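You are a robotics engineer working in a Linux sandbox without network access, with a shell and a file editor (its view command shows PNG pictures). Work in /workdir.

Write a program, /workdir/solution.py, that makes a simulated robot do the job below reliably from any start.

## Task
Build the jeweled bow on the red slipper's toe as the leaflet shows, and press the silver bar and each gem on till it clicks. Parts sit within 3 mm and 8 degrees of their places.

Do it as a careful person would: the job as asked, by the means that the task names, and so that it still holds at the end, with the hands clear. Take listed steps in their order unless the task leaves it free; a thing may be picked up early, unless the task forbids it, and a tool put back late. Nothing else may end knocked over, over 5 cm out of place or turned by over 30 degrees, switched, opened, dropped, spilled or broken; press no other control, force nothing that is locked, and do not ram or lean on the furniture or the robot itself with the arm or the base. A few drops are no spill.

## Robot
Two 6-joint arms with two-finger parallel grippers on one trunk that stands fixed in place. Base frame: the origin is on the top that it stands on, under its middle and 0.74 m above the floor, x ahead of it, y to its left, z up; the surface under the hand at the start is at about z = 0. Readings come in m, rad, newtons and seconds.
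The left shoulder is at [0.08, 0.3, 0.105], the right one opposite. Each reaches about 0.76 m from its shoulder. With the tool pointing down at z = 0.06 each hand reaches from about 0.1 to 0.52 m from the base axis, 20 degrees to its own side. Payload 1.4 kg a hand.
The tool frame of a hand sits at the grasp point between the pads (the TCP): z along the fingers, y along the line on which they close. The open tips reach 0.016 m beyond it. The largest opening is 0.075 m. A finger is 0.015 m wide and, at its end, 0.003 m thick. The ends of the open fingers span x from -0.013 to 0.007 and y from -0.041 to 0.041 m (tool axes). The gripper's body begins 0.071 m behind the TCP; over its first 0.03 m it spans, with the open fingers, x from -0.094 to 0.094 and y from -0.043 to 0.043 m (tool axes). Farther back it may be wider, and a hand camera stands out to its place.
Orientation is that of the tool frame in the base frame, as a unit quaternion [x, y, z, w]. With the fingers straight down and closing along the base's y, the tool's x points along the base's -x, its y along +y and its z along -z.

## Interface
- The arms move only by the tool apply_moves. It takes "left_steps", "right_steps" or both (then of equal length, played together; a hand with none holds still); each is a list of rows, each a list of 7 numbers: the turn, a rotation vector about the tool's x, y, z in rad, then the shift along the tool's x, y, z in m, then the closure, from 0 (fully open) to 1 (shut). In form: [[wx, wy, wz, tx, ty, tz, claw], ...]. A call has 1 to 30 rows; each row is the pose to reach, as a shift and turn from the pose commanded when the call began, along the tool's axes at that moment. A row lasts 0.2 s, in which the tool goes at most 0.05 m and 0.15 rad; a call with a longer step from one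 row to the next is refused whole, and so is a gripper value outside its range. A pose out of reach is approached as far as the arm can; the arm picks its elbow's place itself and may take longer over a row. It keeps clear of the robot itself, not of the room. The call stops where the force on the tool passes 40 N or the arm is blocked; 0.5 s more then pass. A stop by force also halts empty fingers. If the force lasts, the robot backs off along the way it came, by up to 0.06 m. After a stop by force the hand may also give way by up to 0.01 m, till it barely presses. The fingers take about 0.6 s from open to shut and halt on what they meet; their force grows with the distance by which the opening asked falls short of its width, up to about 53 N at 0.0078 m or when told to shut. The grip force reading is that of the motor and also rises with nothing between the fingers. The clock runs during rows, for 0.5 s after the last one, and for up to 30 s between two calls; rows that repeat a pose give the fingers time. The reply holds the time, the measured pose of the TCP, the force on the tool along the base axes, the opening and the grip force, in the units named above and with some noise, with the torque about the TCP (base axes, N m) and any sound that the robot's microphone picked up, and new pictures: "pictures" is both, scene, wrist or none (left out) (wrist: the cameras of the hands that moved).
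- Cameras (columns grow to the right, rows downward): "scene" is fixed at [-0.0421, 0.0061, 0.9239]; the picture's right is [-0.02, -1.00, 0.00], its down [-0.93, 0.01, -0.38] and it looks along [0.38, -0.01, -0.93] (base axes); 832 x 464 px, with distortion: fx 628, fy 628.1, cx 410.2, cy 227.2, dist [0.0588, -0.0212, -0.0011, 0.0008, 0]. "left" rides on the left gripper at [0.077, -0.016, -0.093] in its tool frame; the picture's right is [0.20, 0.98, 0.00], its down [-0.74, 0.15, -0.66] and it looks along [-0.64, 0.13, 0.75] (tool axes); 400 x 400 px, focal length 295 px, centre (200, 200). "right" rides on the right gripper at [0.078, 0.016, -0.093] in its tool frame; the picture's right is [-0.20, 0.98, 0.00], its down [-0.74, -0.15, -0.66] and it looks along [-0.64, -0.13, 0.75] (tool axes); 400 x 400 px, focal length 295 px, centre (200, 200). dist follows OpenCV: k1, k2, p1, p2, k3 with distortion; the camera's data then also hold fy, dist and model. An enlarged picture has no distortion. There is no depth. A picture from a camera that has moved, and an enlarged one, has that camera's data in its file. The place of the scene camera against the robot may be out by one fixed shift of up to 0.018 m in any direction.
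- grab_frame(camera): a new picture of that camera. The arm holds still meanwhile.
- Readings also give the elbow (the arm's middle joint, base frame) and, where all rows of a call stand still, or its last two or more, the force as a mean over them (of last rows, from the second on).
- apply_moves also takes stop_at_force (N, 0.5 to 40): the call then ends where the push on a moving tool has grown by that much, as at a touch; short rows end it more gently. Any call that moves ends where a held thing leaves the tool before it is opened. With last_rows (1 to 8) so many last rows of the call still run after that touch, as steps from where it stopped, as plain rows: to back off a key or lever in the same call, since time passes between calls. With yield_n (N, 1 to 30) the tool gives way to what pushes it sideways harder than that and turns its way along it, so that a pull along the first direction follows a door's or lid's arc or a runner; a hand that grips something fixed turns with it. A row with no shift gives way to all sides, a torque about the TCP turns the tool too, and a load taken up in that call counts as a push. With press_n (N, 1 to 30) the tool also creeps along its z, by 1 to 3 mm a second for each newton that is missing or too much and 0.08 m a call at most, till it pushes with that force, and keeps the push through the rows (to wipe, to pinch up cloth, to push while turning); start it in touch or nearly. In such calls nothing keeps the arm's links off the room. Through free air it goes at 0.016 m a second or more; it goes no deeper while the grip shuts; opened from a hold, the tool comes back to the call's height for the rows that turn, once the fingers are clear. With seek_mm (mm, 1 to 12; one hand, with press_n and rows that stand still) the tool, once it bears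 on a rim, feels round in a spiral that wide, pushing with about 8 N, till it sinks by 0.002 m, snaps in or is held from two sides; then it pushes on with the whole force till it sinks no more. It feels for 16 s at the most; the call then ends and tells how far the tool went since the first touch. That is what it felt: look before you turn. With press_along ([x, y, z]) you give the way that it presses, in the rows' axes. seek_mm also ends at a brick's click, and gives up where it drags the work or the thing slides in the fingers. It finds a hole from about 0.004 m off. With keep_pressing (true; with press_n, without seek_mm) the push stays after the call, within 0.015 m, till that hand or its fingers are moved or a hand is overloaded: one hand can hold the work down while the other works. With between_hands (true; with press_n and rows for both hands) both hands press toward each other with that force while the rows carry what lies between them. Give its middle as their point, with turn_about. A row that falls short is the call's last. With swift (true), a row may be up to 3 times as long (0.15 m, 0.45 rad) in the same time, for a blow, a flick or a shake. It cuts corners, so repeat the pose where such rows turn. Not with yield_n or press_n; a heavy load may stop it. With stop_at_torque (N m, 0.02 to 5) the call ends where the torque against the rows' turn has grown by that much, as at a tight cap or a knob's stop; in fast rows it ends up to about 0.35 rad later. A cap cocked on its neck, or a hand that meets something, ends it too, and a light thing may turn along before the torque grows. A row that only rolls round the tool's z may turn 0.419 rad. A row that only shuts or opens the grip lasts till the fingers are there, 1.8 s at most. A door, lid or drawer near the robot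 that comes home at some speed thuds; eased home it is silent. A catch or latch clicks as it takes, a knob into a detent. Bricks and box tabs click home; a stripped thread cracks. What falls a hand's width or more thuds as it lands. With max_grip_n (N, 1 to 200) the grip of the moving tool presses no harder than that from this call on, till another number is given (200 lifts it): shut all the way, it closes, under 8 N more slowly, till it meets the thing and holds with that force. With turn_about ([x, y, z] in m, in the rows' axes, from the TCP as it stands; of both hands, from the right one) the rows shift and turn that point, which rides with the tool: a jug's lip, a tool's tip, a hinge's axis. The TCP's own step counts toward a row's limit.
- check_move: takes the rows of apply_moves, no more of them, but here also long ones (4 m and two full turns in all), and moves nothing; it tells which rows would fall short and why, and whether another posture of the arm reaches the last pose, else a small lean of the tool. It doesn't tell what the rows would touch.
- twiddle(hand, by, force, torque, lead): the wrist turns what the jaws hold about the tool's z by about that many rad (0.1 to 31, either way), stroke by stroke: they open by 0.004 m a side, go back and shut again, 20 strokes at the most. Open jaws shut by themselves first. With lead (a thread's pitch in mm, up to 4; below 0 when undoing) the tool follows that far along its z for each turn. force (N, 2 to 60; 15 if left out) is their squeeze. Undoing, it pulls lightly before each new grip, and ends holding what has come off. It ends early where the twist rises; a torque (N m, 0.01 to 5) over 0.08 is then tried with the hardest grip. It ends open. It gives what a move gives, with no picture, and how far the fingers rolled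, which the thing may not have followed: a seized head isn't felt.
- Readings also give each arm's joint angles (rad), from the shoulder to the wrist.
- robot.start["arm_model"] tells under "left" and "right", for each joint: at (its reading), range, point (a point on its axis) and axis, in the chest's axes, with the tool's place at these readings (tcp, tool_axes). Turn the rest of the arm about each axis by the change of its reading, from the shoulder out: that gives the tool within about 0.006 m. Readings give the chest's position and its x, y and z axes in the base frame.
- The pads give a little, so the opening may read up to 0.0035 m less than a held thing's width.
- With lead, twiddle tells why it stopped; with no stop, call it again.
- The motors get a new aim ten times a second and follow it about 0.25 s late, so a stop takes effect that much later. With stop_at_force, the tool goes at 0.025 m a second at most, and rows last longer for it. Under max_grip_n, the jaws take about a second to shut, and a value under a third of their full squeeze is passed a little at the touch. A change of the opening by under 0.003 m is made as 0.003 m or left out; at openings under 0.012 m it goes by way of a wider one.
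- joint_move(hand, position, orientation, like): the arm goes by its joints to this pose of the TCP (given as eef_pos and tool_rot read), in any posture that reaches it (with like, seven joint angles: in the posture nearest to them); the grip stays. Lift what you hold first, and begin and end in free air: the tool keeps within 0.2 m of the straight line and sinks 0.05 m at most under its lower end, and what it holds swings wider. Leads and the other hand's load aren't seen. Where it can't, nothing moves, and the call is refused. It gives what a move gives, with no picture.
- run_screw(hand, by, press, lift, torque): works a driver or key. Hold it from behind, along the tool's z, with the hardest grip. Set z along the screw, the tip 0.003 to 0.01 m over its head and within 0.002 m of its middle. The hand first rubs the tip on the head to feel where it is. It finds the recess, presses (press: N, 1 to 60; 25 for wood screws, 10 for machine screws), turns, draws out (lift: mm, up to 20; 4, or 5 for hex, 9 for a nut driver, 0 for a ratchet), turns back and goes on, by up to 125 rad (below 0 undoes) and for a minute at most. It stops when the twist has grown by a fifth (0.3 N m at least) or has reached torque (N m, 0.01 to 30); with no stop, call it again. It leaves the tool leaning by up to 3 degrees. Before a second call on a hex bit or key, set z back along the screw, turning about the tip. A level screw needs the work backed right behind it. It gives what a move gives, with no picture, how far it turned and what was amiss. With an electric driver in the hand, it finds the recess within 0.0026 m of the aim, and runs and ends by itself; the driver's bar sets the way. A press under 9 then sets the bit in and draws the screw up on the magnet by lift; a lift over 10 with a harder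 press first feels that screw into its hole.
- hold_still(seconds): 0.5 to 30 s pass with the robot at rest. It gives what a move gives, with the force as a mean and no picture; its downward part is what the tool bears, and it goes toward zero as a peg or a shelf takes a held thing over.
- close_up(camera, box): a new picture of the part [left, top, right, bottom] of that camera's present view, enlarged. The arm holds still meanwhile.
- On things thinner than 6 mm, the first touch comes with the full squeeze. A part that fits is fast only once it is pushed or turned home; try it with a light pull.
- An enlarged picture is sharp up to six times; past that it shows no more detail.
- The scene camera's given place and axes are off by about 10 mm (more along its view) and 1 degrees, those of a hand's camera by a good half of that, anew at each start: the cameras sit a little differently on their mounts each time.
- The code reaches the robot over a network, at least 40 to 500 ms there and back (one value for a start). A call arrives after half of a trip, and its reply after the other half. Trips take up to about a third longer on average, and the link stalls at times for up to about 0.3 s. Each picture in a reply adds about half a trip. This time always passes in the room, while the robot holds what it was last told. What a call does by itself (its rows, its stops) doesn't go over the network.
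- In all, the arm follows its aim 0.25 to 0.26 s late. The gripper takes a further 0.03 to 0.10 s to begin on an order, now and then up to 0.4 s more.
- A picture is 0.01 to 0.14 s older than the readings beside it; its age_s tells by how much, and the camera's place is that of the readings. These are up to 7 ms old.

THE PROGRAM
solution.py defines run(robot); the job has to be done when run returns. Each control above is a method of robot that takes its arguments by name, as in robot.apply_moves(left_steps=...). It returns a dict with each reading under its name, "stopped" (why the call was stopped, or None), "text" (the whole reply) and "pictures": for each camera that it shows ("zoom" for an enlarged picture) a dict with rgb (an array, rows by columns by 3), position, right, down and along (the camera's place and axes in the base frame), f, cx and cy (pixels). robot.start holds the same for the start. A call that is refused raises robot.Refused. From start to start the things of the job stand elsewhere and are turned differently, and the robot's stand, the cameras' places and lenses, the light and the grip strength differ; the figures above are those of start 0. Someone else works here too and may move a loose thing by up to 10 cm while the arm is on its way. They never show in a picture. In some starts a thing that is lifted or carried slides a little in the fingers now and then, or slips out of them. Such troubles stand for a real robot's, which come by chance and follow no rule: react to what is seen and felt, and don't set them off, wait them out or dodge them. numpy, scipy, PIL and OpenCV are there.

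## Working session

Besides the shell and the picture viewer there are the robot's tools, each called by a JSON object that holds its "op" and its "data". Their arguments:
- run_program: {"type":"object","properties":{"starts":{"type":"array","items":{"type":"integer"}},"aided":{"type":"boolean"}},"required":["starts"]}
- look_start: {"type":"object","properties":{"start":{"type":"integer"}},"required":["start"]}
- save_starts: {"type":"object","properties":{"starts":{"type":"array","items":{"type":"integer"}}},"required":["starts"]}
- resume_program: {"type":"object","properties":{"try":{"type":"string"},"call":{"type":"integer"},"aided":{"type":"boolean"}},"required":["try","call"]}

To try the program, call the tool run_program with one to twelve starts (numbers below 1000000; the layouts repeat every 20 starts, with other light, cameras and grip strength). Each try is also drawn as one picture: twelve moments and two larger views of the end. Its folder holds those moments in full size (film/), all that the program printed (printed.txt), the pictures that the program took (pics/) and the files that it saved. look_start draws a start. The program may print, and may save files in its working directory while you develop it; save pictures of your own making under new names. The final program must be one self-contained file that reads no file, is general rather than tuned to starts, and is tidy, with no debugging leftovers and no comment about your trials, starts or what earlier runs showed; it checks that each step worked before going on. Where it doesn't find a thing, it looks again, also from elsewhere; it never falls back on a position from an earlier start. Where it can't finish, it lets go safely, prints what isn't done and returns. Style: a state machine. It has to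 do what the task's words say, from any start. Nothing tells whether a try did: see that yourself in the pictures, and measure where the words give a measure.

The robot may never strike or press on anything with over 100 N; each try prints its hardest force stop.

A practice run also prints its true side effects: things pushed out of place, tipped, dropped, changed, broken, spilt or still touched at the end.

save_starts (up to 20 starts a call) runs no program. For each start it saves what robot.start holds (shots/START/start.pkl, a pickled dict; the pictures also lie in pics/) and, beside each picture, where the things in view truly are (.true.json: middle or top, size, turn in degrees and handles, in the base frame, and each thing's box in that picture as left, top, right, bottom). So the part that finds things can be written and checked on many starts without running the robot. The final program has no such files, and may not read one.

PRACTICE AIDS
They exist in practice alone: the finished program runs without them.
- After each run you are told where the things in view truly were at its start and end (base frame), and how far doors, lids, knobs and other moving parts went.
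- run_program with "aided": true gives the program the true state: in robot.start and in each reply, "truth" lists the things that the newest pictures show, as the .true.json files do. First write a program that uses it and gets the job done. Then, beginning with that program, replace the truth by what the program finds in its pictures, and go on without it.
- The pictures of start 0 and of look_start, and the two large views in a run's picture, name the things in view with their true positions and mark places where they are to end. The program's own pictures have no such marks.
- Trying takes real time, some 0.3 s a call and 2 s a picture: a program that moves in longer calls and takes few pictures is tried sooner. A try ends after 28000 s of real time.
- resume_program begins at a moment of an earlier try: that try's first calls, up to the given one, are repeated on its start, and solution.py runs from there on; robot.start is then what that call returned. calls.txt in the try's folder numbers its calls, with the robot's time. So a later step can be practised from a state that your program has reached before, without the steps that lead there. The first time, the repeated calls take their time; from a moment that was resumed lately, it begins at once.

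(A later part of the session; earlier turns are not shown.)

```bash
cd /workdir && cat src/g_arm.py
```

```text
# ---------------------------------------------------------------- one arm

def edge_points(shape, spacing):
    """Points along a shape's edges."""
    points = [np.linspace(a, b, int(np.linalg.norm(b - a) / spacing) + 2) for a, b in shape.ends]
    points = np.vstack(points)
    return points[np.unique(np.round(points / (0.7 * spacing)), axis=0, return_index=True)[1]]


def finger_points():
    """Points that fill the outline of the finger on the side of +y."""
    cuts = np.array([(16, -5.6, 5.4, 0, 2.8), (2.3, -17.7, 5.5, 0, 5.2), (-11.2, -29.4, 5.5, 0.8, 7.6),
                     (-45, -59.7, 7.2, 2.8, 20), (-53, -94, 9, 2.8, 25)])
    points = []
    for z in (16, 14, 12, 10, 8, 6, 1, -5, -12, -22, -34, -45, -53):
        a, b, inner, outer = (np.interp(-z, -cuts[:, 0], c) for c in cuts.T[1:])
        points.append(grid(np.linspace(a, b, 4 if z > 8 else 6), [inner, outer], [z]))
    return np.vstack(points) * MM


FINGER_POINTS = finger_points()
FINGER_MARGIN = np.interp(FINGER_POINTS[:, 2], [-0.02, 0.004], [0.003, 0])
PALM_POINTS = grid(np.linspace(-92, 8, 6), np.linspace(-40, 40, 4), [-60, -95]) * MM
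OPENING = 0.075
TIP = 0.016

# What makes the true tool differ from the readings: the stand (6), the joints' zeros (6), their
# sag under the hand's weight (6) and their play (6), the tool's seat (6), and a rest (6) that
# holds only near one posture.
ERROR_MEAN = np.r_[np.zeros(12), 0, 0.02, 0.02, 0.2, 0.05, 0, np.array([2.7, 0.6, 0.2, 0.5, 1, 1.1]) * MM,
                   np.zeros(12)]
ERROR_SIZE = np.r_[0.015, 0.015, 0.025, 0.018, 0.018, 0.006, [0.025] * 6, 1e-6, 0.04, 0.04, 0.1, 0.1, 0.05,
                   np.array([1.2, 0.6, 0.6, 0.8, 1, 1]) * MM, [0.006] * 3, [0.0015] * 3,
                   [0.002] * 3, [0.0005] * 3]
DEAD_BAND = np.array([6, 12, 14, 12, 8, 10]) * MM
SHIVER = np.array([15, 21, 21, 24, 24, 21]) * MM
STIFFNESS = np.array([80, 80, 80, 10, 10, 10])
TOUCH = 3.5


class Arm:
    """Moves one hand by true poses in the board's frame; it learns its own errors from its camera."""

    def __init__(self, robot, side, world):
        self.robot, self.side, self.world = robot, side, world
        self.chain = Chain(robot.start, side)
        self.errors, self.doubt = ERROR_MEAN.copy(), np.diag(ERROR_SIZE ** 2)
        self.slack = np.zeros(6)
        self.read(robot.start)
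        self.aim, self.opening = self.reading, OPENING
        self.posture = self.q
        self.mount = inv(self.reading) @ View(robot.start["pictures"][side]).pose
        self.white = np.ones(3)
        self.held = self.grip = self.other = None
        self.ready = self.clicked = False
        inward = unit((self.foot() - self.pose()[:3, 3]) * [1, 1, 0])
        self.rest = self.raised(shifted(self.pose(), 0.09 * inward), 0.19)[0]

    # ----- readings and the true pose

    def read(self, reply):
        get = lambda key: reply[f"{self.side}_{key}"]
        self.reading = frame(Rotation.from_quat(get("tool_rot")).as_matrix(), get("eef_pos"))
        self.q = self.chain.inverse(self.reading)
        self.width, self.force = get("width"), np.array(get("wrist_force"))

    def stand(self):
        about = frame(None, self.chain.base)
        return self.world.base @ about @ step(self.errors[:6]) @ inv(about)

    def foot(self):
        return carry(self.stand(), self.chain.base)

    def sag(self, q):
        return -self.chain.jacobian(q, carry(self.chain.forward(q), [-0.04, 0, -0.13]))[5]

    def bend(self, q):
        e = self.errors
        return e[6:12] + e[12:18] * self.sag(q) - e[18:24] * self.slack

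    def seat(self):
        return step(self.errors[24:30] + self.errors[30:])

    def pose(self, q=None):
        q = self.q if q is None else q
        return self.stand() @ self.chain.forward(q + self.bend(q)) @ self.seat()

    def camera(self):
        return self.pose() @ self.mount

    def joints(self, T):
        """The readings at which the tool truly is at T; for a stack of poses, roughly."""
        true = self.chain.inverse(inv(self.stand()) @ T @ inv(self.seat()))
        q = true - self.bend(self.q)
        return true - self.bend(q) if q.ndim == 1 and np.isfinite(q).all() else q

    def room(self, q):
        """How far the nearest joint is from its stop; negative out of reach."""
        room = np.minimum(q - self.chain.range[:, 0], self.chain.range[:, 1] - q)
        room[..., 2] -= 0.3
        return np.nan_to_num(room.min(-1), nan=-1.0)

    def sensitivity(self):
        """How the errors move the camera, in its own axes."""
        flange = self.chain.forward(self.q) @ self.mount
        J = np.kron(np.eye(2), flange[:3, :3].T) @ self.chain.jacobian(self.q, flange[:3, 3])
        tool = adjoint(inv(self.mount))
        stand = adjoint(inv(flange) @ frame(None, self.chain.base))
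        return np.hstack([stand, J, J * self.sag(self.q), -J * self.slack, tool, tool])

    def forget(self):
        """Lets the part of the errors fade that holds only near the last posture."""
        keep = np.r_[np.ones(30), np.full(6, np.exp(-np.abs(self.q - self.posture).sum() / 0.8 - 0.05))]
        self.errors *= keep
        self.doubt = self.doubt * np.outer(keep, keep) + np.diag((1 - keep ** 2) * ERROR_SIZE ** 2)
        self.posture = self.q

    def learn(self, camera, information):
        """Takes in a measured pose of the camera."""
        H = self.sensitivity()
        floor = np.diag(np.r_[[0.001] * 3, [0.0002] * 3] ** 2)
        S = H @ self.doubt @ H.T + floor
        gain = self.doubt @ H.T @ np.linalg.solve(np.eye(6) + information @ S, information)
        for _ in range(2):
            before = self.errors if _ == 0 else before
            self.errors = before + gain @ (unstep(inv(self.camera()) @ camera) + H @ (self.errors - before))
        self.doubt = self.doubt - gain @ H @ self.doubt
        self.doubt = (self.doubt + self.doubt.T) / 2

    # ----- the arm's own bulk

    def balls(self, q, T, opening, without=()):
        """Balls that fill the hand at T, what it holds, the wrist and the forearm."""
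        finger = FINGER_POINTS + [0, opening / 2, 0]
        lens = carry(self.mount, [0, 0, -0.012])
        groups = [(finger, FINGER_MARGIN), (finger * [1, -1, 1], FINGER_MARGIN), (PALM_POINTS, 0.006), ([lens], 0.022),
                  (np.linspace(lens, [-0.02, 0, -0.125], 5), 0.01), ([[-0.044, 0, -0.13]], 0.04)]
        if self.held and self.held not in without:
            groups.append((carry(self.grip, edge_points(self.held.shape, 0.006)), 0))
        groups = [(carry(T, X), r) for X, r in groups]
        axis, point = self.chain.axes(q)
        wrist = carry(self.chain.forward(q), self.chain.wrist)
        links = np.vstack([wrist + 0.06 * axis[4], np.linspace(point[3], point[2], 6)])
        groups.append((carry(T @ inv(self.chain.forward(q)), links), 0.042))
        return np.vstack([X for X, _ in groups]), np.concatenate([np.broadcast_to(r, len(X)) for X, r in groups])

    def trunk(self, q):
        """Balls that fill the foot and the upper arm."""
        point = self.chain.axes(q)[1]
        return carry(self.stand(), np.vstack([np.linspace(self.chain.base * [1, 1, 0], point[1], 4),
                                              np.linspace(point[1], point[2], 8)]))

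    def clearance(self, path, opening=None, without=()):
        """How near the arm comes to anything in each of these postures, with the other one at rest."""
        opening = self.width if opening is None else opening
        sets = [self.balls(q, self.pose(q), opening, without) for q in path]
        X, radius = np.array([s[0] for s in sets]), sets[0][1]
        gaps = self.world.clearance(X, radius, without)
        other, size = self.other.balls(self.other.rest, self.other.pose(self.other.rest), OPENING)
        post = carry(self.world.base, np.linspace([0, 0, 0], [-0.06, 0, 0.4], 8))
        fixed = np.vstack([other[::7], other[-15:], self.other.trunk(self.other.rest), post])
        for k, q in enumerate(path):
            own = np.linalg.norm(X[k, :-6, None] - self.trunk(q), axis=2).min(1) - radius[:-6] - 0.043
            near = np.linalg.norm(X[k, :, None] - fixed, axis=2).min(1) - radius - 0.06
            gaps[k] = min(gaps[k], own.min(), near.min())
        return gaps

    # ----- moving

    def play(self, path, opening=None, **options):
        """Sends postures as rows. Returns the last reply."""
        self.opening = self.opening if opening is None else opening
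        claw = float(np.clip(1 - self.opening / OPENING, 0, 1))
        for first in range(0, len(path), 30):
            some, before = path[first:first + 30], self.q
            poses = [self.chain.forward(q) for q in some]
            rows = [[*map(float, unstep(inv(self.aim) @ T)), claw] for T in poses]
            wanted = {k: v for k, v in options.items() if k != "pictures" or first + 30 >= len(path)}
            reply = self.robot.apply_moves(**{f"{self.side}_steps": rows}, **wanted)
            self.read(reply)
            for sound in re.findall("snap|click|pop", str(reply.get("heard"))):
                self.clicked = sound != "pop"
            self.aim = self.reading if reply["stopped"] else poses[-1]
            for q, band in [(q, DEAD_BAND) for q in some if not reply["stopped"]] + [(self.q, 0)]:
                moved = np.clip(before, q - band, q + band) - before
                self.slack = np.clip(self.slack + moved * (np.abs(moved) > 0.0015) / 0.002, -1, 1)
                before = before + moved
            if reply["stopped"]:
                break
        return reply

    def sweep(self, corners, pace=1.0):
        """Rows through these postures, easing in and out at each."""
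        path = []
        for a, b in zip(corners, corners[1:]):
            poses = [self.chain.forward(q) for q in np.linspace(a, b, 4)]
            length, turn = np.sum([apart(A, B) for A, B in zip(poses, poses[1:])], 0)
            rows = int(max(length / 0.028, turn / 0.085, np.abs(b - a).max() / 0.085) / pace) + 2
            path += [a + (b - a) * (1 - np.cos(np.pi * k / rows)) / 2 for k in range(1, rows + 1)]
        return path

    def aimed(self):
        return self.chain.inverse(self.aim)

    def raised(self, T, height):
        """A posture above T, leaning outward as far as the wrist needs."""
        T = shifted(T, UP * max(height - T[2, 3], 0))
        across = np.cross(unit((T[:3, 3] - self.foot()) * [1, 1, 0]), UP)
        q = self.joints(np.array([frame(rot(across * a) @ T[:3, :3], T[:3, 3]) for a in np.arange(0, 1, 0.08)]))
        good = np.flatnonzero(self.room(q) > 0.03)
        return [q[good[0]]] if len(good) else []

    def route(self, goal, opening):
        """Postures on a way to the goal that keeps clear of everything."""
        start, ends = self.q, (self.pose(), self.pose(goal))
        need = min(0.014, 0.8 * self.clearance([start, goal], opening).min() - 0.0006)
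        ways = [[]]
        outward = [(T[:3, 3] - self.foot()) * [1, 1, 0] for T in ends]
        handy = [shifted(T, max(0.75 * np.linalg.norm(d), 0.23) * unit(d) - d) for T, d in zip(ends, outward)]
        for height in (0.09, 0.125, 0.16, 0.2):
            up, over = (self.raised(T, height) for T in ends)
            back, near = (self.raised(T, height) for T in handy)
            ways += [up, over, up + over, back + over, up + near, back + near, up + back + near + over]
        best = None
        for way in ways:
            corners = [start] + way + [goal]
            gap = 1.0
            for a, b in zip(corners, corners[1:]):
                steps = int(max(apart(self.chain.forward(a), self.chain.forward(b))[0] / 0.02,
                                np.abs(b - a).max() / 0.15)) + 3
                gap = min(gap, self.clearance(np.linspace(a, b, steps), opening).min())
                if best and gap < best[0]:
                    break
            if best is None or gap > best[0]:
                best = gap, corners
            if gap >= need:
                break
        if best[0] < min(need, 0.003):
            raise Trouble(f"the {self.side} arm has no free way")
        return best[1]

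    def reach(self, T):
        q = self.joints(T)
        if self.room(q) < 0:
            raise Trouble(f"the {self.side} arm cannot reach there")
        return q

    def allowed(self, T):
        """Whether the robot lets the hand go straight to T without meeting its own body."""
        row = [*map(float, unstep(inv(self.aim) @ self.chain.forward(self.reach(T)))), 0.5]
        return "body" not in self.robot.check_move(**{f"{self.side}_steps": [row]})["text"]

    def go(self, path, opening=None, **options):
        reply = self.play(list(path), opening, **options)
        if reply["stopped"]:
            raise Trouble(f"the {self.side} arm was stopped: {reply['stopped']}")
        return reply

    def travel(self, T, opening=None, **options):
        goal = self.reach(T)
        corners = self.route(goal, max(self.width, opening or 0))
        return self.go(self.sweep([self.aimed()] + corners[1:]) + [goal], opening, **options)

    def park(self):
        if np.abs(self.q - self.rest).max() > 0.15:
            self.travel(self.pose(self.rest))

    def straight(self, T, pace, hold):
        """Postures on the straight line to T, at about `pace` metres a row."""
        A, B = self.aim, self.chain.forward(self.reach(T))
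        length, turn = apart(A, B)
        rows = int(max(length / pace, turn / 0.04)) + 1
        shares = (1 - np.cos(np.pi * np.minimum(np.arange(1, rows + hold + 1) / rows, 1))) / 2
        path = self.chain.inverse(np.array([between(A, B, s) for s in shares]))
        if not np.isfinite(path).all():
            raise Trouble(f"the {self.side} arm cannot reach there")
        return self.within(path)

    def within(self, path):
        return np.clip(path, self.chain.range[:, 0] + 0.004, self.chain.range[:, 1] - 0.004)

    def line(self, T, pace=0.008, opening=None, **options):
        return self.go(self.straight(T, pace, 1), opening, **options)

    def shivering(self, path, fade=9):
        """Adds a shiver that dies away, which frees the joints from their friction and centres
        their play. It is signed so as to move the fingertips least."""
        shivers = grid(*[(1, -1)] * 6) * SHIVER
        J = self.chain.jacobian(self.q, carry(self.reading, [0, 0, TIP]))[3:]
        shiver = shivers[np.linalg.norm(shivers @ J.T, axis=1).argmin()]
        left = np.arange(len(path))[::-1]
        return self.within(path + np.outer((-1.0) ** left * np.minimum(left / fade, 1), shiver))

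    def settle(self, T, pace=0.005, touching=False, **options):
        """Goes straight to T and comes to rest there exactly."""
        self.slack = np.zeros(6)
        reply = self.go(self.shivering(self.straight(T, pace, 9)), **options)
        self.slack = np.zeros(6)
        if not touching:
            miss = apart(self.aim, self.reading)[0] ** 2
            self.aim = between(self.aim, self.reading, miss / (miss + 0.0012 ** 2))
        return reply

    def set_fingers(self, opening):
        return self.go([self.aimed()] * 2, opening)

    def bearing(self, q, X, force):
        """The posture to aim at so that the tool's point X, resting at q, pushes with that force."""
        J = self.chain.jacobian(q, carry(self.chain.forward(q), X))[3:]
        return q + J.T @ (force @ self.stand()[:3, :3]) / STIFFNESS

    def feel(self, T, X, radius):
        """Circles once about the pose T while the tool's point X bears down lightly."""
        turn = np.linspace(0, 2 * np.pi, int(radius / 0.00025) + 7)
        rise = np.minimum(np.arange(1, len(turn) + 1) / 3, 1)
        path = [self.bearing(self.reach(shifted(T, [radius * np.cos(a), radius * np.sin(a), 0])), X, -TOUCH * s * UP)
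                for a, s in zip(turn, rise)]
        self.go(self.shivering(path + path[-1:] * 2, 3))
        self.slack = np.zeros(6)

    def press(self, X, way, pushes):
        """Pushes with the tool's point X, harder step by step, till there is a click; then eases off."""
        touch = self.q
        for force in pushes:
            if self.clicked:
                break
            a, b = self.aimed(), self.bearing(self.q, X, force * way)
            if self.play(list(self.shivering([a + (b - a) * min(k / 4, 1) for k in range(1, 8)])))["stopped"]:
                break
        eased = self.joints(shifted(self.pose(touch), -0.002 * UP)) if self.clicked else touch
        self.go(self.sweep([self.aimed(), eased], 0.7))

    # ----- seeing

    def view_of(self, picture):
        view = View(picture)
        view.set_white(self.white)
        return view

    def hand(self):
        """The hand and what it holds, in the camera's frame."""
        parts = hand_parts(self.width) + ([(self.held.shape, self.grip)] if self.held else [])
        return [(shape, inv(self.mount) @ T) for shape, T in parts]

    def around(self, without=()):
        """All that the camera should see, in its frame."""
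        T = inv(self.camera())
        return [(shape, T @ P) for shape, P in self.world.scene(without)] + self.hand()

    def close_up(self, view, X, margin=1.25):
        """An enlarged picture of these points of the camera's frame."""
        uv = np.clip(view.project(X), 0, view.size)
        side = int(np.clip(margin * np.ptp(uv, axis=0).max(), 67, view.size.min()))
        corner = np.clip((uv.min(0) + uv.max(0) - side) / 2, 0, view.size - side).astype(int)
        box = [int(v) for v in (*corner, *(corner + side))]
        return self.view_of(self.robot.close_up(camera=self.side, box=box)["pictures"]["zoom"])

    def find_fingers(self):
        """Measures where the camera truly sits, from the fingers at two openings."""
        prior = spread(0.6, 6)
        for k, opening in enumerate((OPENING, 0.025)):
            picture = self.play([self.aimed()] * 4, opening, pictures="wrist")["pictures"][self.side]
            view = View(picture)
            if k == 0:
                self.mount = inv(self.reading) @ view.pose
            fit = measure([view], inv(self.mount), prior, hand_parts(self.width))
            if fit.share < 0.5:
                raise Trouble(f"the {self.side} camera does not show its fingers")
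            self.mount = inv(fit.T)
            prior = np.linalg.cholesky(np.linalg.inv(np.linalg.inv(prior @ prior.T) + fit.information / 2))

    def look(self, reply=None, without=()):
        """Takes a picture and corrects the arm's errors by the board's and slipper's outlines."""
        reply = reply or self.robot.grab_frame(camera=self.side)
        view = self.view_of(reply["pictures"][self.side])
        self.forget()
        camera, H = self.camera(), self.sensitivity()
        prior = adjoint(camera) @ np.linalg.cholesky(H @ self.doubt @ H.T)
        T, world = inv(camera), self.world
        balance(view, T, world.scene() + [(shape, camera @ P) for shape, P in self.hand()])
        self.white = view.white
        rough = measure([view], T, 1.3 * prior, world.scene(without), self.hand())
        others = [(shape, rough.T @ P) for shape, P in world.scene(without)[2:]] + self.hand()
        fit = measure([view], rough.T, 1.3 * prior, world.fixed(), others, wide=False)
        view.located = fit.share > 0.55 and fit.points >= 30
        if view.located:
            back = adjoint(inv(fit.T))
            self.learn(inv(fit.T), back.T @ fit.information @ back)
        return view
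```

```bash
cd /workdir && cat src/h_see.py
```

```text
# ---------------------------------------------------------------- measuring the parts

def coloured(view, paint, blur=1.0):
    """The pixels in which the paint's colour prevails."""
    r, g, b = np.moveaxis(view.features(blur)[..., :3], 2, 0)
    return {"red": r - np.maximum(g, b) > 0.33, "green": g - np.maximum(r, b) > 0.14,
            "blue": b - np.maximum(r, g) > 0.12, "gold": (g - b > 0.27) & (r - g < 0.22)}[paint]


def cover(view, scene, grow):
    """The pixels that these things, in the camera's frame, cover when grown by some metres."""
    mask = np.zeros(view.rgb.shape[:2], np.uint8)
    for shape, T in scene:
        for corners in shape.corners:
            C = carry(T, corners)
            pairs = (C[:, None] + np.linspace(0, 1, 9)[:, None, None, None] * (C - C[:, None])).reshape(-1, 3)
            C = C if C[:, 2].min() > 0.02 else pairs[pairs[:, 2] > 0.02]
            if len(C):
                uv = view.project(C)[:, None] + COMPASS[::4] * (view.f * grow / C[:, 2, None, None])
                hull = cv2.convexHull(np.clip(uv, -2e4, 2e4).reshape(-1, 2).astype(np.int32))
                cv2.fillConvexPoly(mask, hull, 1)
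    return mask > 0


def strangers(view, T, world, paint, without=(), grow=0.003):
    """The pixels of a colour that no known thing explains; the board's frame is at T."""
    explained = cover(view, [(SLIPPER, T @ world.plate)] * (paint == "red"), grow)
    for thing in sorted(world.things, key=lambda t: t.seated):
        if thing.T is not None and thing not in without:
            if thing.kind.paint == paint:
                explained |= cover(view, [(thing.shape, T @ thing.T)], grow)
            elif thing.seated:
                explained &= ~cover(view, [(thing.shape, T @ thing.T)], 0)
    drawings = [(LEAFLET, T @ world.leaflet @ flat(0.014, y, 0.02)) for y in (-0.2, 0, 0.2)]
    return coloured(view, paint) & ~explained & ~cover(view, drawings, 0)


def patches(mask):
    count, labels = cv2.connectedComponents(cv2.morphologyEx(mask.astype(np.uint8), cv2.MORPH_OPEN,
                                                             np.ones((2, 2), np.uint8)))
    found = np.argwhere(labels)
    order = labels[tuple(found.T)]
    return [found[order == k, ::-1].astype(float) for k in range(1, count)]


def spot_gems(view, T, world, kind, without=(), on_stack=False):
    """Where gems of a kind seem to lie, but for the known ones; the likeliest first."""
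    ground = [(shape, T @ P) for shape, P in world.fixed() + world.stack()]
    found = []
    for uv in patches(strangers(view, T, world, kind.paint, without)):
        ray = view.rays(uv.mean(0))
        depth = cast(ground, ray[None])[0][0]
        down = -(ray @ T[:3, 2])
        if np.isfinite(depth) and down > 0.05:
            depth -= 0.006 / down
            X = carry(inv(T), ray * depth)
            size = len(uv) * (depth / view.f) ** 2 / (kind.shape.high[0] * 0.026)
            ahead, aside, _ = carry(inv(world.leaflet), X)
            within = abs(X[0]) < 0.32 and abs(X[1]) < 0.5 and (ahead < 0.002 or abs(aside) > 0.23)
            if 0.25 < size < 3 and within and (on_stack or X[2] < 0.03):
                found.append((abs(np.log(size)) + (X[2] > 0.03), X))
    return [X for _, X in sorted(found, key=lambda item: item[0])]


def spot_parts(view, T, world, thing, hand=()):
    """Level poses in which a flat part fits what no known thing explains; the likeliest first."""
    xs, ys, near = (np.arange(-r, r + MM, 2 * MM) for r in (0.26, 0.44, 0.074))
    spots = grid(xs, ys, [0.02]).reshape(len(xs), len(ys), 3)
    X = carry(T, spots)
    uv = view.project(X)
    from_above = lambda image: sample(image.astype(np.float32), uv)
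    clear = view.holds(uv, 2) & (X[..., 2] > 0.05) & (X[..., 2] < view.f * 2 * MM)
    if thing.kind is BAR:
        known = cover(view, [(shape, T @ P) for shape, P in world.scene([thing])[2:]] + list(hand), 0.004)
        features = from_above(view.features(0.7))
        plain = cv2.medianBlur(np.uint8(np.clip(features[..., 3] - 4, 0, 2.8) * 90), 31) / 90 + 4
        edges = np.hypot(*np.gradient(features[..., 3])) / 0.08 + np.abs(features[..., 3] - plain) / 0.5
        sign = np.minimum(edges, 1) * (np.ptp(features[..., :3], axis=2) < 0.1) * (from_above(known) == 0)
    else:
        sign = from_above(strangers(view, T, world, thing.kind.paint, [thing]))
    yaws, scores = np.arange(0, 360 / thing.kind.turns, 5) * DEG, []
    for yaw in yaws:
        gap = thing.shape.distance(grid(near, near, [0.0048]) @ rot(UP * yaw)).reshape(len(near), -1)
        inside, around = gap < 0.001, (gap > 0.004) & (gap < 0.01)
        scores.append(cv2.filter2D(np.float32(sign * clear), -1, inside / inside.sum() - around / around.sum()))
    score, yaw, found = np.max(scores, 0), yaws[np.argmax(scores, 0)], []
    while len(found) < 3 and score.max() > 0.3:
        best = np.unravel_index(score.argmax(), score.shape)
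        found.append(frame(rot(UP * yaw[best]), spots[best] - UP * 0.004))
        score[np.linalg.norm(spots - spots[best], axis=2) < 0.04] = 0
    return found


class Sight:
    """A gem's patch `uv` in a picture, in which the board's frame is at T: how far it reaches in each
    direction, and points on the edges between its facets with their normals."""

    def __init__(self, view, T, uv, scale):
        self.view, self.T, self.scale, self.reach = view, T, scale, (uv @ COMPASS.T).max(0)
        inside = cv2.fillConvexPoly(np.zeros(view.rgb.shape[:2], np.uint8), cv2.convexHull(uv.astype(np.int32)), 1)
        inside = cv2.distanceTransform(inside, cv2.DIST_L2, 3) > 0.6 * scale
        dy, dx = np.gradient(view.features(0.16 * scale)[..., 3])
        grain = np.median(np.hypot(dx, dy)[inside]) + 1e-5
        edges = cv2.Canny(*(np.int16(np.clip(20 * d / grain, -2e4, 2e4)) for d in (dx, dy)), 80, 140, L2gradient=True)
        rows, columns = np.nonzero((edges > 0) & inside)
        some = np.random.default_rng(0).permutation(len(rows))[:120]
        self.points = np.c_[columns, rows][some].astype(float)
        self.normals = unit(np.c_[dx[rows, columns], dy[rows, columns]][some])

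    def outline_misses(self, shape, middle, turns):
        """For each turn of the shape about its middle: the shift in mm that fits it best to the patch,
        and how far off it is then. Facets that are seen aslant lose their colour."""
        corners_of = np.abs(shape.planes[:, :3] @ shape.points.T + shape.planes[:, 3:]) < 1e-6
        shown = (unit(inv(self.T)[:3, 3] - middle) @ turns @ shape.planes[:, :3].T > 0.28) @ corners_of
        uv = self.view.project(carry(self.T, middle + (shape.points - shape.middle) @ turns.transpose(0, 2, 1)))
        misses = (self.reach - (uv @ COMPASS.T - 1e3 * ~shown[..., None]).max(1)) / self.scale
        free = np.c_[COMPASS, np.ones(len(COMPASS))]
        shifts = misses @ np.linalg.pinv(free).T
        return shifts[:, :2], np.log1p(((misses - shifts @ free.T) / 0.35) ** 2).mean(1)

    def facet_misses(self, shape, middle, turns, shifts):
        """For each turn and shift, the share of the edges in the picture that the shape lacks."""
        ends = self.view.project(carry(self.T, middle + np.einsum("tij,eaj->teai", turns, shape.ends - shape.middle)))
        facing = np.einsum("ti,efi->tef", unit(inv(self.T)[:3, 3] - middle) @ turns, shape.faces).min(2) > 0
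        run = (ends[:, :, 1] - ends[:, :, 0]) / self.scale
        along, half = unit(run), np.linalg.norm(run, axis=2)[..., None] / 2
        centre, points = ends.mean(2) / self.scale + shifts[:, None], self.points.T / self.scale
        aside, beyond = (np.abs(d @ points - np.sum(d * centre, 2)[..., None]) for d in (along[..., ::-1] * [1, -1], along))
        gaps = aside ** 2 + np.maximum(beyond - half, 0) ** 2 + (1.2 * along @ self.normals.T) ** 2
        gaps = np.where(facing[..., None], gaps, 9).min(1)
        return np.sum(gaps / (gaps + 0.35 ** 2), 1) / (len(self.points) + 10)


def gem_sight(view, T, world, gem):
    """The sight of a gem that lies near its supposed place, or None."""
    X = carry(T, gem.middle())
    scale = MM * view.f / X[2]
    mask = strangers(view, T, world, gem.kind.paint, [gem], grow=0.001).astype(np.uint8)
    disc = lambda mm: cv2.getStructuringElement(cv2.MORPH_ELLIPSE, (2 * int(mm * scale / 2) + 1,) * 2)
    mask = cv2.morphologyEx(cv2.morphologyEx(mask, cv2.MORPH_OPEN, disc(0.5)), cv2.MORPH_CLOSE, disc(3))
    area = scale ** 2 * gem.shape.high[0] / MM * 26
    found = [uv for uv in patches(mask) if 0.5 < len(uv) / area < 1.9 and view.holds(uv, 2).all()]
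    if found:
        return Sight(view, T, min(found, key=lambda uv: np.linalg.norm(uv.mean(0) - view.project(X))), scale)


def gem_turns(kind):
    """Ways in which a gem may be turned, their tilts in degrees, and how unlikely each is to last."""
    period, facets = 360 / kind.turns, np.arange(0, 90, 10) if kind is RED_GEM else [0, 15]
    angles = [grid([0], [0, 180], np.arange(0, period, 2.5)), grid(np.arange(0, 360, 3), [90], [period / 2 % 45])]
    angles += [grid(np.linspace(0, 360, int(44 * np.sin(t * DEG)) + 1, endpoint=False), [t], facets)
               for t in np.arange(7.5, 180, 7.5)]
    unlikely = 0.1 * np.repeat(np.arange(len(angles)) > 1, [len(a) for a in angles])
    angles = np.vstack(angles)
    return Rotation.from_euler("ZYZ", angles, degrees=True).as_matrix(), angles[:, 1], unlikely


def gem_pose(world, gem, sights):
    """The pose that fits the sights of a gem best, how badly (about 0.3 for a good fit), and by how much
    it leads any other tilt."""
    shape, middle, scene = gem.shape, gem.middle(), world.scene([gem])
    turns, tilts, cost = gem_turns(gem.kind)
    for _ in range(2):
        shifts, misses = zip(*(sight.outline_misses(shape, middle, turns) for sight in sights))
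        rough = cost + 0.6 * np.mean(misses, 0)
        keep = np.concatenate([np.flatnonzero(tilts == t)[np.argsort(rough[tilts == t])[:12 if t % 90 else 30]]
                               for t in np.unique(tilts)])
        turns, tilts, cost, shifts = turns[keep], tilts[keep], cost[keep], np.array(shifts)[:, keep]
        total = rough[keep] + np.mean([s.facet_misses(shape, middle, turns, d) for s, d in zip(sights, shifts)], 0)
        best = total.argmin()
        X = middle + (shape.points - shape.middle) @ turns[best].T
        foot = X[X[:, 2] < X[:, 2].min() + 0.0012].mean(0)
        rows, pulls = [0.2 * UP], [0.2 * (world.floor(foot, scene)[0] - X[:, 2].min())]
        for sight, shift in zip(sights, shifts[:, best]):
            X = carry(sight.T, middle)
            rows += list(np.c_[np.eye(2), -X[:2] / X[2]] @ sight.T[:3, :3])
            pulls += list(shift * MM)
        middle = middle + np.linalg.lstsq(np.array(rows), np.array(pulls), rcond=None)[0]
    lead = total[np.abs(tilts - tilts[best]) > 25].min() - total[best]
    return frame(turns[best], middle - turns[best] @ shape.middle), total[best], lead


def rest_on_floor(world, gem):
    """Sets a gem that lies flat on one of its faces exactly on the floor; tells whether it does."""
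    X = carry(gem.T, gem.shape.points)
    floor = world.floor(X[X[:, 2] < X[:, 2].min() + 0.0012], world.scene([gem]))
    gap = X[:, 2].min() - floor.max()
    level = abs(wrap(tilt_of(gem.T), np.pi / 2)) < 2 * DEG and abs(gap) < 0.0022
    if level or -0.003 < gap < 0:
        gem.T = shifted(gem.T, -UP * gap)
    return level


def about(point, turn, shift, axes=np.eye(4)):
    """A prior whose turns are about `point` and whose directions are those of `axes`, both given
    in the frame of the thing."""
    return adjoint(frame(axes[:3, :3], point)) @ spread(turn, shift)


def framed(arm, view, thing):
    """An enlarged picture of a thing."""
    T = inv(arm.mount) @ arm.grip if thing is arm.held else inv(arm.camera()) @ thing.T
    return arm.close_up(view, carry(T, thing.shape.points), 2.2 if thing.kind.gem else 1.25)


def see_thing(arm, near, thing, turn, shift):
    """Measures a thing that lies about where it is thought to; the errors allowed are along the
    board's axes. Returns the fit, in the board's frame."""
    camera = arm.camera()
    prior = about(thing.shape.middle, turn, shift, inv(thing.T))
    fit = measure([near], inv(camera) @ thing.T, prior, [(thing.shape, np.eye(4))], arm.around([thing]))
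    fit.T = camera @ fit.T
    return fit


def hunt_part(arm, view, thing):
    """The pose, at any tilt, in which a flat part matches the picture best."""
    fits = []
    for T in [thing.T] + spot_parts(view, inv(arm.camera()), arm.world, thing, arm.hand()):
        middle = frame(None, thing.shape.middle)
        for tilt in np.array([(0, 0, 0), (22, 0, 0), (-22, 0, 0), (0, 22, 0), (0, -22, 0)]) * DEG:
            thing.T = T @ middle @ frame(rot(tilt), UP * 0.01 * tilt.any()) @ inv(middle)
            fits.append(see_thing(arm, view, thing, (9, 9, 7), 6))
            if fits[-1].merit > 0.8:
                return fits[-1]
    return max(fits, key=lambda fit: fit.merit)


def see_part(arm, view, thing):
    """Measures a loose flat part wherever it lies in the picture; tells whether it was found."""
    near, tip = framed(arm, view, thing), 0.1 if thing.level else 1.5
    fit = see_thing(arm, near, thing, (tip, tip, 2), (2, 2, tip))
    if fit.merit < 0.6 or not (thing.sure or thing.level):
        before, thing.T = thing.T, hunt_part(arm, view, thing).T
        near = near if apart(before, thing.T)[0] < 0.008 else framed(arm, view, thing)
        free = see_thing(arm, near, thing, 4, 2)
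        if free.merit > fit.merit:
            fit, thing.level = free, False
    thing.T = fit.T
    height, steady = arm.world.support(thing)
    if not thing.level and steady and tilt_of(fit.T) < 12 * DEG:
        thing.T = flat(*fit.T[:2, 3], height, yaw_of(fit.T))
        level = see_thing(arm, near, thing, (0.1, 0.1, 2), (3, 3, 0.1))
        thing.level = level.merit > fit.merit - 0.08
        fit = level if thing.level else fit
    thing.T, thing.level, thing.plain = fit.T, thing.level and steady, fit.merit > 0.6
    return fit.merit > 0.45


def hidden(arm, thing):
    """The share of a thing that other things hide from the hand's camera."""
    X = carry(thing.T, thing.shape.points)
    X = carry(inv(arm.camera()), X[X[:, 2] > X[:, 2].min() + 0.002])
    return (cast(arm.around([thing]), unit(X))[0] < np.linalg.norm(X, axis=1) - 0.002).mean()


def see_gem(arm, view, gem):
    """Measures a loose gem wherever it lies in the picture; tells whether it was found."""
    world, T = arm.world, inv(arm.camera())
    moves = [X - gem.middle() for X in spot_gems(view, T, world, gem.kind, [gem], True)]
    if not moves:
        return False
    move = min(moves, key=np.linalg.norm)
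    if not gem.sights or np.linalg.norm(move[:2]) > 0.006:
        gem.guess(shifted(gem.T, move))
    near, miss = framed(arm, view, gem), np.inf
    sight = None if gem.sure and hidden(arm, gem) else gem_sight(near, T, world, gem)
    if sight:
        gem.sights = gem.sights[-1:] + [sight]
        gem.T, miss, lead = gem_pose(world, gem, gem.sights)
        if miss > 0.6 and len(gem.sights) > 1:
            alone = gem_pose(world, gem, [sight])
            if alone[1] < miss - 0.15:
                gem.sights, (gem.T, miss, lead) = [sight], alone
        gem.plain = miss < 0.6 and lead > 0.15
    gem.level = rest_on_floor(world, gem)
    tip, sink = (0.1, 0.1) if gem.level else (3, 0.7)
    fit = see_thing(arm, near, gem, (tip, tip, 3), (1, 1, sink))
    if fit.share > 0.55:
        gem.T = fit.T
    return fit.share > 0.55 or miss < 0.8


def see_held(arm, near, turn, shift):
    """Measures how the held thing sits in the hand; the errors allowed are along the tool's axes."""
    thing, T = arm.held, inv(arm.mount) @ arm.grip
    prior = about(carry(inv(arm.grip), [0, 0, TIP - 0.003]), turn, shift, inv(arm.grip))
    if thing.kind.turns > 4:
        prior = np.c_[prior, [0, 0, 8 * DEG, 0, 0, 0]]
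    fit = measure([near], T, prior, [(thing.shape, np.eye(4))], arm.around()[:-1])
    fit.T = arm.mount @ fit.T
    return fit


def crown(world):
    """The uppermost things on the slipper that are fast to one another."""
    seated = [t for t in world.things if t.seated]
    return [t for t in seated if t.kind.clicks] or seated[-1:]


def see_stack(arm, near, top, turn, shift):
    """Measures where the slipper stands by these things on it. Returns the plate's fit."""
    world, camera = arm.world, arm.camera()
    parts = [(t.shape, inv(world.plate) @ t.T) for t in top] or [(SLIPPER, np.eye(4))]
    others = [(shape, T) for shape, T in arm.around(top) if top or shape is not SLIPPER]
    droop, edge = 7 * any(t.kind is RIBBON for t in top), frame(None, (-0.0108, 0, 0))
    T = inv(camera) @ world.plate @ edge @ step([0, -droop * DEG, 0, 0, 0, 0]) @ inv(edge)
    fit = measure([near], T, about(edge[:3, 3], (0.1, 0.1 + droop / 2, turn), (shift, shift, 0.1)), parts, others)
    plate = camera @ fit.T
    fit.T = flat(*carry(plate, UP * 0.0025)[:2], world.plate[2, 3], yaw_of(plate))
    return fit
```

```bash
cd /workdir && cat src/i_plan.py; cat dev/inject.py; cat ov.sh tr.sh
```

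```text
# ---------------------------------------------------------------- choosing grasps and places

DOWN = np.diag([-1.0, 1.0, -1.0])
HOVER = 0.03


def pointing(yaw, lean=0.0, swing=0.0):
    """The tool turned from straight down; a lean above 0 lowers the side without the camera."""
    return rot(UP * yaw) @ DOWN @ rot([0, lean, 0]) @ rot([swing, 0, 0])


class Grasp:
    """The tool's pose in a thing's frame, the thing's width there, the gap to each open finger,
    how much is against this grasp, and whether the thing can be seated with it."""

    def __init__(self, R, tip, width, gap, cost, seats):
        self.T = frame(R, np.array(tip) * MM - R[:, 2] * TIP)
        self.width, self.opening, self.cost, self.seats = width * MM, (width + 2 * gap) * MM, cost, seats


def grasps(kind):
    found = []

    def from_above(x, yaws, width, low, leans, cost=0.0):
        for yaw, lean, gap in grid(yaws, leans, [5, 3]):
            tip = (x, 0, low + 4.5 * np.sin(abs(lean) * DEG))
            against = cost + (lean / 12) ** 2 + (gap < 5)
            found.append(Grasp(pointing(yaw * DEG, lean * DEG), tip, width, gap, against, True))

    if kind is RIBBON:
        from_above(5, [0], 34, 0.8, [0, -10, 10, -20])
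        from_above(-5.5, [90, -90], 35, 0.8, [0, -10, 10, -20, 20], cost=4)
    elif not kind.gem:
        width = {LARGE_BOW: 26, SMALL_BOW: 24, BAR: 20}[kind]
        from_above(0, [90, -90], width, 0.8, [0, -10, 10, -20, 20])
        from_above(0, [90, -90], width, 2.3, [0, -10, 10, -30, 30], cost=4)
    else:
        yaws = np.arange(0, 360, 90) if kind is RED_GEM else np.arange(15, 360, 30)
        width = 2 * kind.shape.high[0] / MM * (1 if kind is RED_GEM else 0.966)
        from_above(0, yaws, width, 4.8, [0, -10, 10, -20, 20, -30, 30])
        for yaw, lean, deep, height in grid(yaws, np.arange(40, 321, 10), [3.5, 2.2], [5, 7.5]):
            R = pointing(yaw * DEG, lean * DEG)
            against = 0.5 * (deep < 3) + (height > 5)
            found.append(Grasp(R, UP * height + R[:, 2] * deep, width, 4, against, False))
        for yaw, turn in grid(np.arange(0, 360, 15), [90, -90]):
            R = rot(UP * yaw * DEG) @ rot([turn * DEG, 0, 0])
            found.append(Grasp(R, UP * 6.25 + R[:, 2] * 3.5, 12.5, 3, 2, False))
    return found


def hand_gaps(arm, poses, openings, without):
    """How near the hand alone comes to anything at each pose."""
    finger = np.broadcast_to(FINGER_POINTS, (len(poses),) + FINGER_POINTS.shape).copy()
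    finger[..., 1] += np.reshape(openings, (-1, 1)) / 2
    body = np.vstack([PALM_POINTS, carry(arm.mount, [0, 0, -0.012])])
    X = np.concatenate([finger, finger * [1, -1, 1], np.broadcast_to(body, (len(poses),) + body.shape)], 1)
    radius = np.r_[FINGER_MARGIN, FINGER_MARGIN, [0.008] * len(PALM_POINTS), 0.025]
    return arm.world.clearance(X @ poses[:, :3, :3].transpose(0, 2, 1) + poses[:, None, :3, 3], radius, without)


def lifted(poses, height):
    poses = poses.copy()
    poses[..., 2, 3] += height
    return poses


def strain(arm, poses, rise):
    """What it costs the arm to be at these poses and above them; inf if it cannot."""
    room = np.minimum(arm.room(arm.joints(poses)), arm.room(arm.joints(lifted(poses, rise))))
    return np.where(room > 0.035, 12 * np.maximum(0.16 - room, 0), np.inf)


def reachable(arm, T, opening, rise, without):
    """Whether the whole arm is free, or at most grazes something, at T and on the way up from there."""
    path = [arm.joints(lifted(T, h)) for h in (0, rise / 2, rise)]
    return min(arm.room(q) for q in path) > 0.02 and arm.clearance(path, opening, without).min() > -0.002


def picks(arm, thing):
    """The grasps by which the arm can take the thing where it lies, with their costs."""
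    options = [g for g in grasps(thing.kind) if (thing.T @ g.T)[2, 2] < -np.cos(47 * DEG)]
    if not options:
        return []
    poses = thing.T @ np.array([g.T for g in options])
    cost = strain(arm, poses, HOVER) + [g.cost for g in options] + 4 * poses[:, 2, 1] ** 2
    for side, T in thing.tried:
        alike = (np.linalg.norm(poses[:, :3, 3] - T[:3, 3], axis=1) < 0.01) & (side == arm.side)
        cost += 3 * alike * (np.sum(poses[:, :3, :3] * T[:3, :3], (1, 2)) > 2.9)
    keep = np.flatnonzero(np.isfinite(cost))
    if not len(keep):
        return []
    poses, openings = poses[keep], [options[k].opening for k in keep]
    low, high = (hand_gaps(arm, lifted(poses, h), openings, [thing]) for h in (0, 0.004))
    cost = cost[keep] + np.maximum(0.004 - high, 0) / 0.001 + (low < 0.0004) * (12 - low / 0.0001)
    return [(c, options[k]) for c, k, gap in zip(cost, keep, np.minimum(low, high)) if gap > -0.002]


def seatings(arm, kind, grasp, seat, thing):
    """The cost of seating a thing so grasped, and the turn in which it is best seated."""
    turns = kind.symmetries
    if turns.shape[0] > 4:
        turns = np.concatenate([turns, turns @ flat(0, 0, 0, np.pi / len(turns))])
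    poses = seat @ turns @ grasp.T
    cost = strain(arm, poses, kind.depth + 0.015) + (6 if kind.turns > 4 else 2) * kind.gem * poses[:, 1, 1] ** 2
    for k in np.flatnonzero(np.isfinite(cost)):
        q = arm.bearing(arm.joints(poses[k]), inv(grasp.T)[:3, 3], -max(kind.pushes, default=0) * UP)
        gaps = hand_gaps(arm, lifted(poses[[k, k]], [0, 0.002]), [grasp.width, grasp.width + 0.006], [thing])
        cost[k] += 20 * max(-arm.room(q), 0) + (np.inf if gaps.min() < 0 else max(0.0038 - gaps[1], 0) / 0.0005)
    for k in np.argsort(cost)[:6]:
        if np.isfinite(cost[k]) and reachable(arm, poses[k], grasp.width + 0.008, kind.depth + 0.015, [thing]):
            return cost[k], turns[k]
    return np.inf, None


class Plan:
    """Which arm takes a thing how, and the turn in which it is seated or else the pose in which it
    is set down for another grasp."""

    def __init__(self, cost, arm, grasp, turn=None, rest=None):
        self.cost, self.arm, self.grasp, self.turn, self.rest = cost, arm, grasp, turn, rest


def free_spots(world, thing):
    """Level places with room around them on the pad, board or table."""
    size = 0.017 if thing.kind.gem else np.abs(thing.shape.points[:, :2]).max() * 0.8
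    spots = grid(np.arange(-0.17, 0.11, 0.02), np.arange(-0.375, 0.3, 0.02), [0])
    spots[:, 2] = world.floor(spots)
    rim = spots[:, None] + np.c_[COMPASS[::3], np.zeros(12)] * size
    level = np.ptp(np.c_[world.floor(rim.reshape(-1, 3)).reshape(rim.shape[:2]), spots[:, 2]], axis=1) < 0.001
    others = world.stack() + world.loose([thing]) + [(HOLDERS, np.eye(4))]
    room = np.min([shape.distance(carry(inv(T), spots + UP * 0.008)) for shape, T in others], 0)
    good = level & (room > min(size + 0.025, 0.064))
    return spots[good], room[good]


def work_left(kind, tilt):
    """What it is likely to cost to go on with a thing that is let go at this tilt."""
    if not kind.gem:
        return np.where(tilt < 3 * DEG, 0, np.inf)
    return np.interp(tilt / DEG, [0, 5, 20, 32, 40, 68, 80, 95, 115, 150, 180],
                     [0, 0, 2, 8, 40, 40, 21, 20, 26, 38, 40])


def plan_shift(world, arms, thing, options, finishers):
    """Plans to set the thing down where, and as upright as, it is easier to take for seating."""
    spots, room = free_spots(world, thing)
    reach = np.array([np.linalg.norm((spots - arm.foot())[:, :2], axis=1) for arm in finishers])
    unhandy = (np.abs(reach - 0.29).min(0) / 0.07) ** 2 + 2 * (spots[:, 2] < 0.014) + 40 * np.maximum(0.09 - room, 0)
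    turns = np.array([frame(pointing(*a)) for a in grid(np.arange(0, 360, 15), np.arange(-40, 36, 5)) * DEG])
    plans = []
    for arm in arms:
        if not options[arm]:
            continue
        far = np.linalg.norm((spots - arm.foot())[:, :2], axis=1)
        cost = unhandy + (np.maximum(far - 0.38, 0) / 0.03) ** 2 + (np.maximum(0.22 - far, 0) / 0.02) ** 2
        for k in np.argsort(cost)[:7:3]:
            inward = unit((finishers[reach[:, k].argmin()].foot() - spots[k]) * [1, 1, 0])
            for price, grasp in options[arm]:
                poses = turns @ inv(grasp.T)
                total = work_left(thing.kind, np.arccos(np.clip(poses[:, 2, 2], -1, 1))) + price + cost[k]
                total += 1.5 * (np.hypot(*poses[:, :2, 2].T) - poses[:, :3, 2] @ inward) * (poses[:, 2, 2] < 0.7)
                X = (thing.shape.points - thing.shape.middle) @ poses[:, :3, :3].transpose(0, 2, 1)
                poses[:, :3, 3] = (spots[k] + np.outer(0.001 - X[..., 2].min(1), UP)
                                   - poses[:, :3, :3] @ thing.shape.middle)
                total += strain(arm, poses @ grasp.T, HOVER) + 3 * (1 + turns[:, 2, 2])
                plans += [Plan(total[i], arm, grasp, rest=poses[i]) for i in np.argsort(total)[:24]
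                          if np.isfinite(total[i])]
    plans.sort(key=lambda plan: plan.cost)
    for first in range(0, len(plans), 200):
        some = plans[first:first + 200]
        poses = np.array([plan.rest @ plan.grasp.T for plan in some])
        for plan, T, gap in zip(some, poses, hand_gaps(arms[0], poses, [p.grasp.opening for p in some], [thing])):
            arm, grasp = plan.arm, plan.grasp
            if (gap > 0.0005 and reachable(arm, T, grasp.opening, HOVER, [thing])
                    and (arm.held or reachable(arm, thing.T @ grasp.T, grasp.opening, HOVER, [thing]))):
                return plan
    raise Trouble(f"no hand can take the {thing.kind.name} where it lies")


def plan_move(world, arms, thing, seat):
    """Plans to take the thing and seat it, or else to shift it."""
    kind, best = thing.kind, None
    options = {arm: sorted(((cost + (not arm.ready), grasp) for cost, grasp in picks(arm, thing)),
                           key=lambda item: item[0]) for arm in arms}
    for arm in arms:
        for cost, grasp in options[arm]:
            if grasp.seats and thing.level and cost < (best.cost if best else 9):
                more, turn = seatings(arm, kind, grasp, seat, thing)
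                if (cost + more < (best.cost if best else 9)
                        and reachable(arm, thing.T @ grasp.T, grasp.opening, HOVER, [thing])):
                    best = Plan(cost + more, arm, grasp, turn)
    if best:
        return best
    plain = [g for g in grasps(kind) if g.seats and g.cost < 5][::2][:14]
    finishers = [arm for arm in arms if any(np.isfinite(seatings(arm, kind, g, seat, thing)[0]) for g in plain)]
    if not finishers:
        raise Trouble(f"no hand reaches the seat of the {kind.name}")
    return plan_shift(world, arms, thing, options, finishers)


def vantage(arm, X, distance, unlike=None, thing=None):
    """A pose from which the hand's camera sees the point X ahead of its fingers: steeply, or aslant
    if a thing lies there; from another side than the direction `unlike`. Returns it with its cost, or None."""
    angles = grid(np.arange(0, 360, 20), np.arange(-50, 31, 10), [-20, 0, 20]) * DEG
    R = np.array([pointing(*a) for a in angles])
    ray = arm.mount[:3, :3] @ unit([0, -0.33, 1])
    poses = np.array([frame(r, X - r @ (arm.mount[:3, 3] + ray * distance)) for r in R])
    sight, q = R @ ray, arm.joints(poses)
    slant = np.arccos(-sight[:, 2])
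    cost = (strain(arm, poses, 0) + ((slant - 0.62) / 0.15 if thing else slant / 0.5) ** 2 + (angles[:, 2] != 0)
            + 0.5 * np.nan_to_num(np.abs(q - arm.q).sum(1)))
    if unlike is not None:
        cost += 25 * np.maximum(0.85 - np.arccos(np.clip(sight @ unlike, -1, 1)), 0)
    halo, best = X + np.c_[COMPASS[::4] * 0.008, np.full(9, -0.003)], (np.inf, None)
    for k in np.argsort(cost)[:150]:
        if cost[k] >= best[0]:
            break
        if thing:
            T = inv(poses[k] @ arm.mount)
            C = np.vstack([carry(T, halo), carry(T, X) + np.c_[COMPASS[::4], np.zeros(9)] * 0.013])
            depth, paint = cast([(shape, T @ P) for shape, P in arm.world.scene([thing])], unit(C))
            cost[k] += 1.5 * np.sum(depth[:9] < np.linalg.norm(C[:9], axis=1))
            cost[k] += 2 * np.isin(paint[9:], [PAINT[thing.kind.paint], PAINT["other"]]).sum()
        if cost[k] < best[0] and arm.clearance([q[k]], max(arm.width, 0.05))[0] > 0.014:
            best = cost[k], poses[k]
    return best if np.isfinite(best[0]) else None


def tamping(arm, thing, seat):
    """A pose in which the shut fingertips rest on the middle of a thing in its seat, and the point of
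    the tool that touches it."""
    top = carry(seat, [0, 0, thing.shape.high[2] if thing.kind.gem else 0.0055])
    angles = grid(np.arange(0, 360, 15), [0, -8, 8, -16, 16]) * DEG
    tips = np.c_[-np.sign(angles[:, 1]) * 0.0045, 0 * angles[:, 1], 0 * angles[:, 1] + TIP]
    poses = np.array([frame(pointing(*a), top - pointing(*a) @ tip) for a, tip in zip(angles, tips)])
    cost = strain(arm, poses, 0.02) + 30 * np.abs(angles[:, 1]) + np.nan_to_num(np.abs(arm.joints(poses) - arm.q).sum(1))
    cost += np.maximum(0.004 - hand_gaps(arm, lifted(poses, 0.002), np.zeros(len(poses)), [thing]), 0) / 0.0005
    for k in np.argsort(cost)[:12]:
        if np.isfinite(cost[k]) and reachable(arm, lifted(poses[k], 0.002), 0, 0.02, [thing]):
            return poses[k], tips[k]
    raise Trouble(f"the fingertips do not reach the {thing.kind.name}")

# ---- dev fault injection
import os, zlib
P_DROP=0.4; P_MOVE=0.3; P_SLIDE=0.15
RNG=[None]; DROP=[None]; DONE=set(); MOVING=[None]
_getattr=Spy.__getattr__
def _spy(self,name):
    g=_getattr(self,name)
    if name!='apply_moves': return g
    def h(**k):
        key=[x for x in k if x.endswith('_steps')][0]; rows=k[key]
        if DROP[0] is None or len(rows)<3: return g(**k)
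        n=max(1,int(DROP[0]*len(rows))); DROP[0]=None; side=key[:-6]
        r=g(**{key:rows[:n]}); claw=1-(r[side+'_width']+.008)/OPENING
        g(**{key:[[0]*6+[claw]]*2}); r=dict(g(**{key:[[0]*6+[1]]*3}))
        r['stopped']='the held thing left the tool (injected)'; LOG[-1]['reply']['stopped']=r['stopped']; say('   INJECT drop at row',n,'of',len(rows)); return r
    return h
Spy.__getattr__=_spy
_bring=Job.bring
def bring(self):
    if ('drop',self.step) not in DONE:
        DONE.add(('drop',self.step)); u=RNG[0].random()
        if u<P_DROP: DROP[0]=RNG[0].uniform(.05,1)
        elif u<P_DROP+P_SLIDE:
            x=RNG[0].normal(size=6)*[0,5*DEG,0,.002,0,.0015]; a=self.plan.arm; c=frame(None,(0,0,.013)); a.grip=c@step(x)@inv(c)@a.grip; say('   INJECT slide',x[1]/DEG,x[3:]*1e3)
    return _bring(self)
Job.bring=bring
_think=Job.think
def think(self):
    nxt=_think(self); th=self.thing
    if self.step<4 and ('move',self.step) not in DONE:
        DONE.add(('move',self.step))
        if RNG[0].random()<P_MOVE:
            arm,g=self.plan.arm,self.plan.grasp
            for _ in range(300):
                a,r=RNG[0].uniform(0,6.28),RNG[0].uniform(.03,.1); T=shifted(th.T,[r*np.cos(a),r*np.sin(a),0])@flat(0,0,0,RNG[0].normal()*.15)
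                X=carry(T,edge_points(th.shape,.006)); h=self.world.floor(X,self.world.scene([th]))
                if np.ptp(h)>.001 or h.max()>.016: continue
                T[2,3]=h.max()+.001
                if self.world.clearance(carry(lifted(T,.005),edge_points(th.shape,.006)),0,[th])>.004 and reachable(arm,T@g.T,g.opening,HOVER,[th]):
                    self.plan.rest=T; MOVING[0]=th.T; say('   INJECT move to',T[:3,3]*1e3); break
    return nxt
Job.think=think
_set_down=Job.set_down
def set_down(self):
    nxt=_set_down(self)
    if MOVING[0] is None: return nxt
    self.thing.guess(MOVING[0]); self.thing.level=True; self.thing.tried=[]; MOVING[0]=None; self.setbacks=0
    self.plan.arm.park(); return self.choose
Job.set_down=set_down
_run=run
def run(robot):
    seed=zlib.crc32(np.asarray(robot.start['pictures']['scene']['rgb']).tobytes()); RNG[0]=np.random.default_rng(seed); say('seed',seed,os.getcwd()); _run(robot)
#!/bin/bash
for d in "$@"; do echo "== $d"; grep -E "^(RECOVER|TAMP|SET_DOWN|RETRY|SEARCH|END|EXAMINE)|!!|INJECT|plan .*(rest|cost ([4-9]|[0-9][0-9]))|HEARD|NOT LOC|SHORT|hunt" $d/trace.txt | sed -E 's/tool x.*open/open/; s/  */ /g' | cut -c1-130; grep -E "^INSERT" $d/trace.txt | awk '{c[$3]++} END{printf "inserts:"; for(i=0;i<9;i++) printf " %d",c[i]; print ""}'; done
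#!/bin/bash
# tr.sh rundir fromcall tocall [keep-regex]
awk -v a=$2 -v b=$3 '/^[A-Z_]+ step/{match($0,/#[0-9]+/); n=substr($0,RSTART+1,RLENGTH-1)+0} n>=a&&n<=b' $1/trace.txt | grep -v -E "^   (${4:-travel|line|look})" | sed -e 's/  */ /g; s/\[ /[/g; s/ \]/]/g; s/ step / /; s/ t [0-9]*$//' | sed -E 's/([0-9]\.[0-9])[0-9]([] ])/\1\2/g' | cut -c1-150
```

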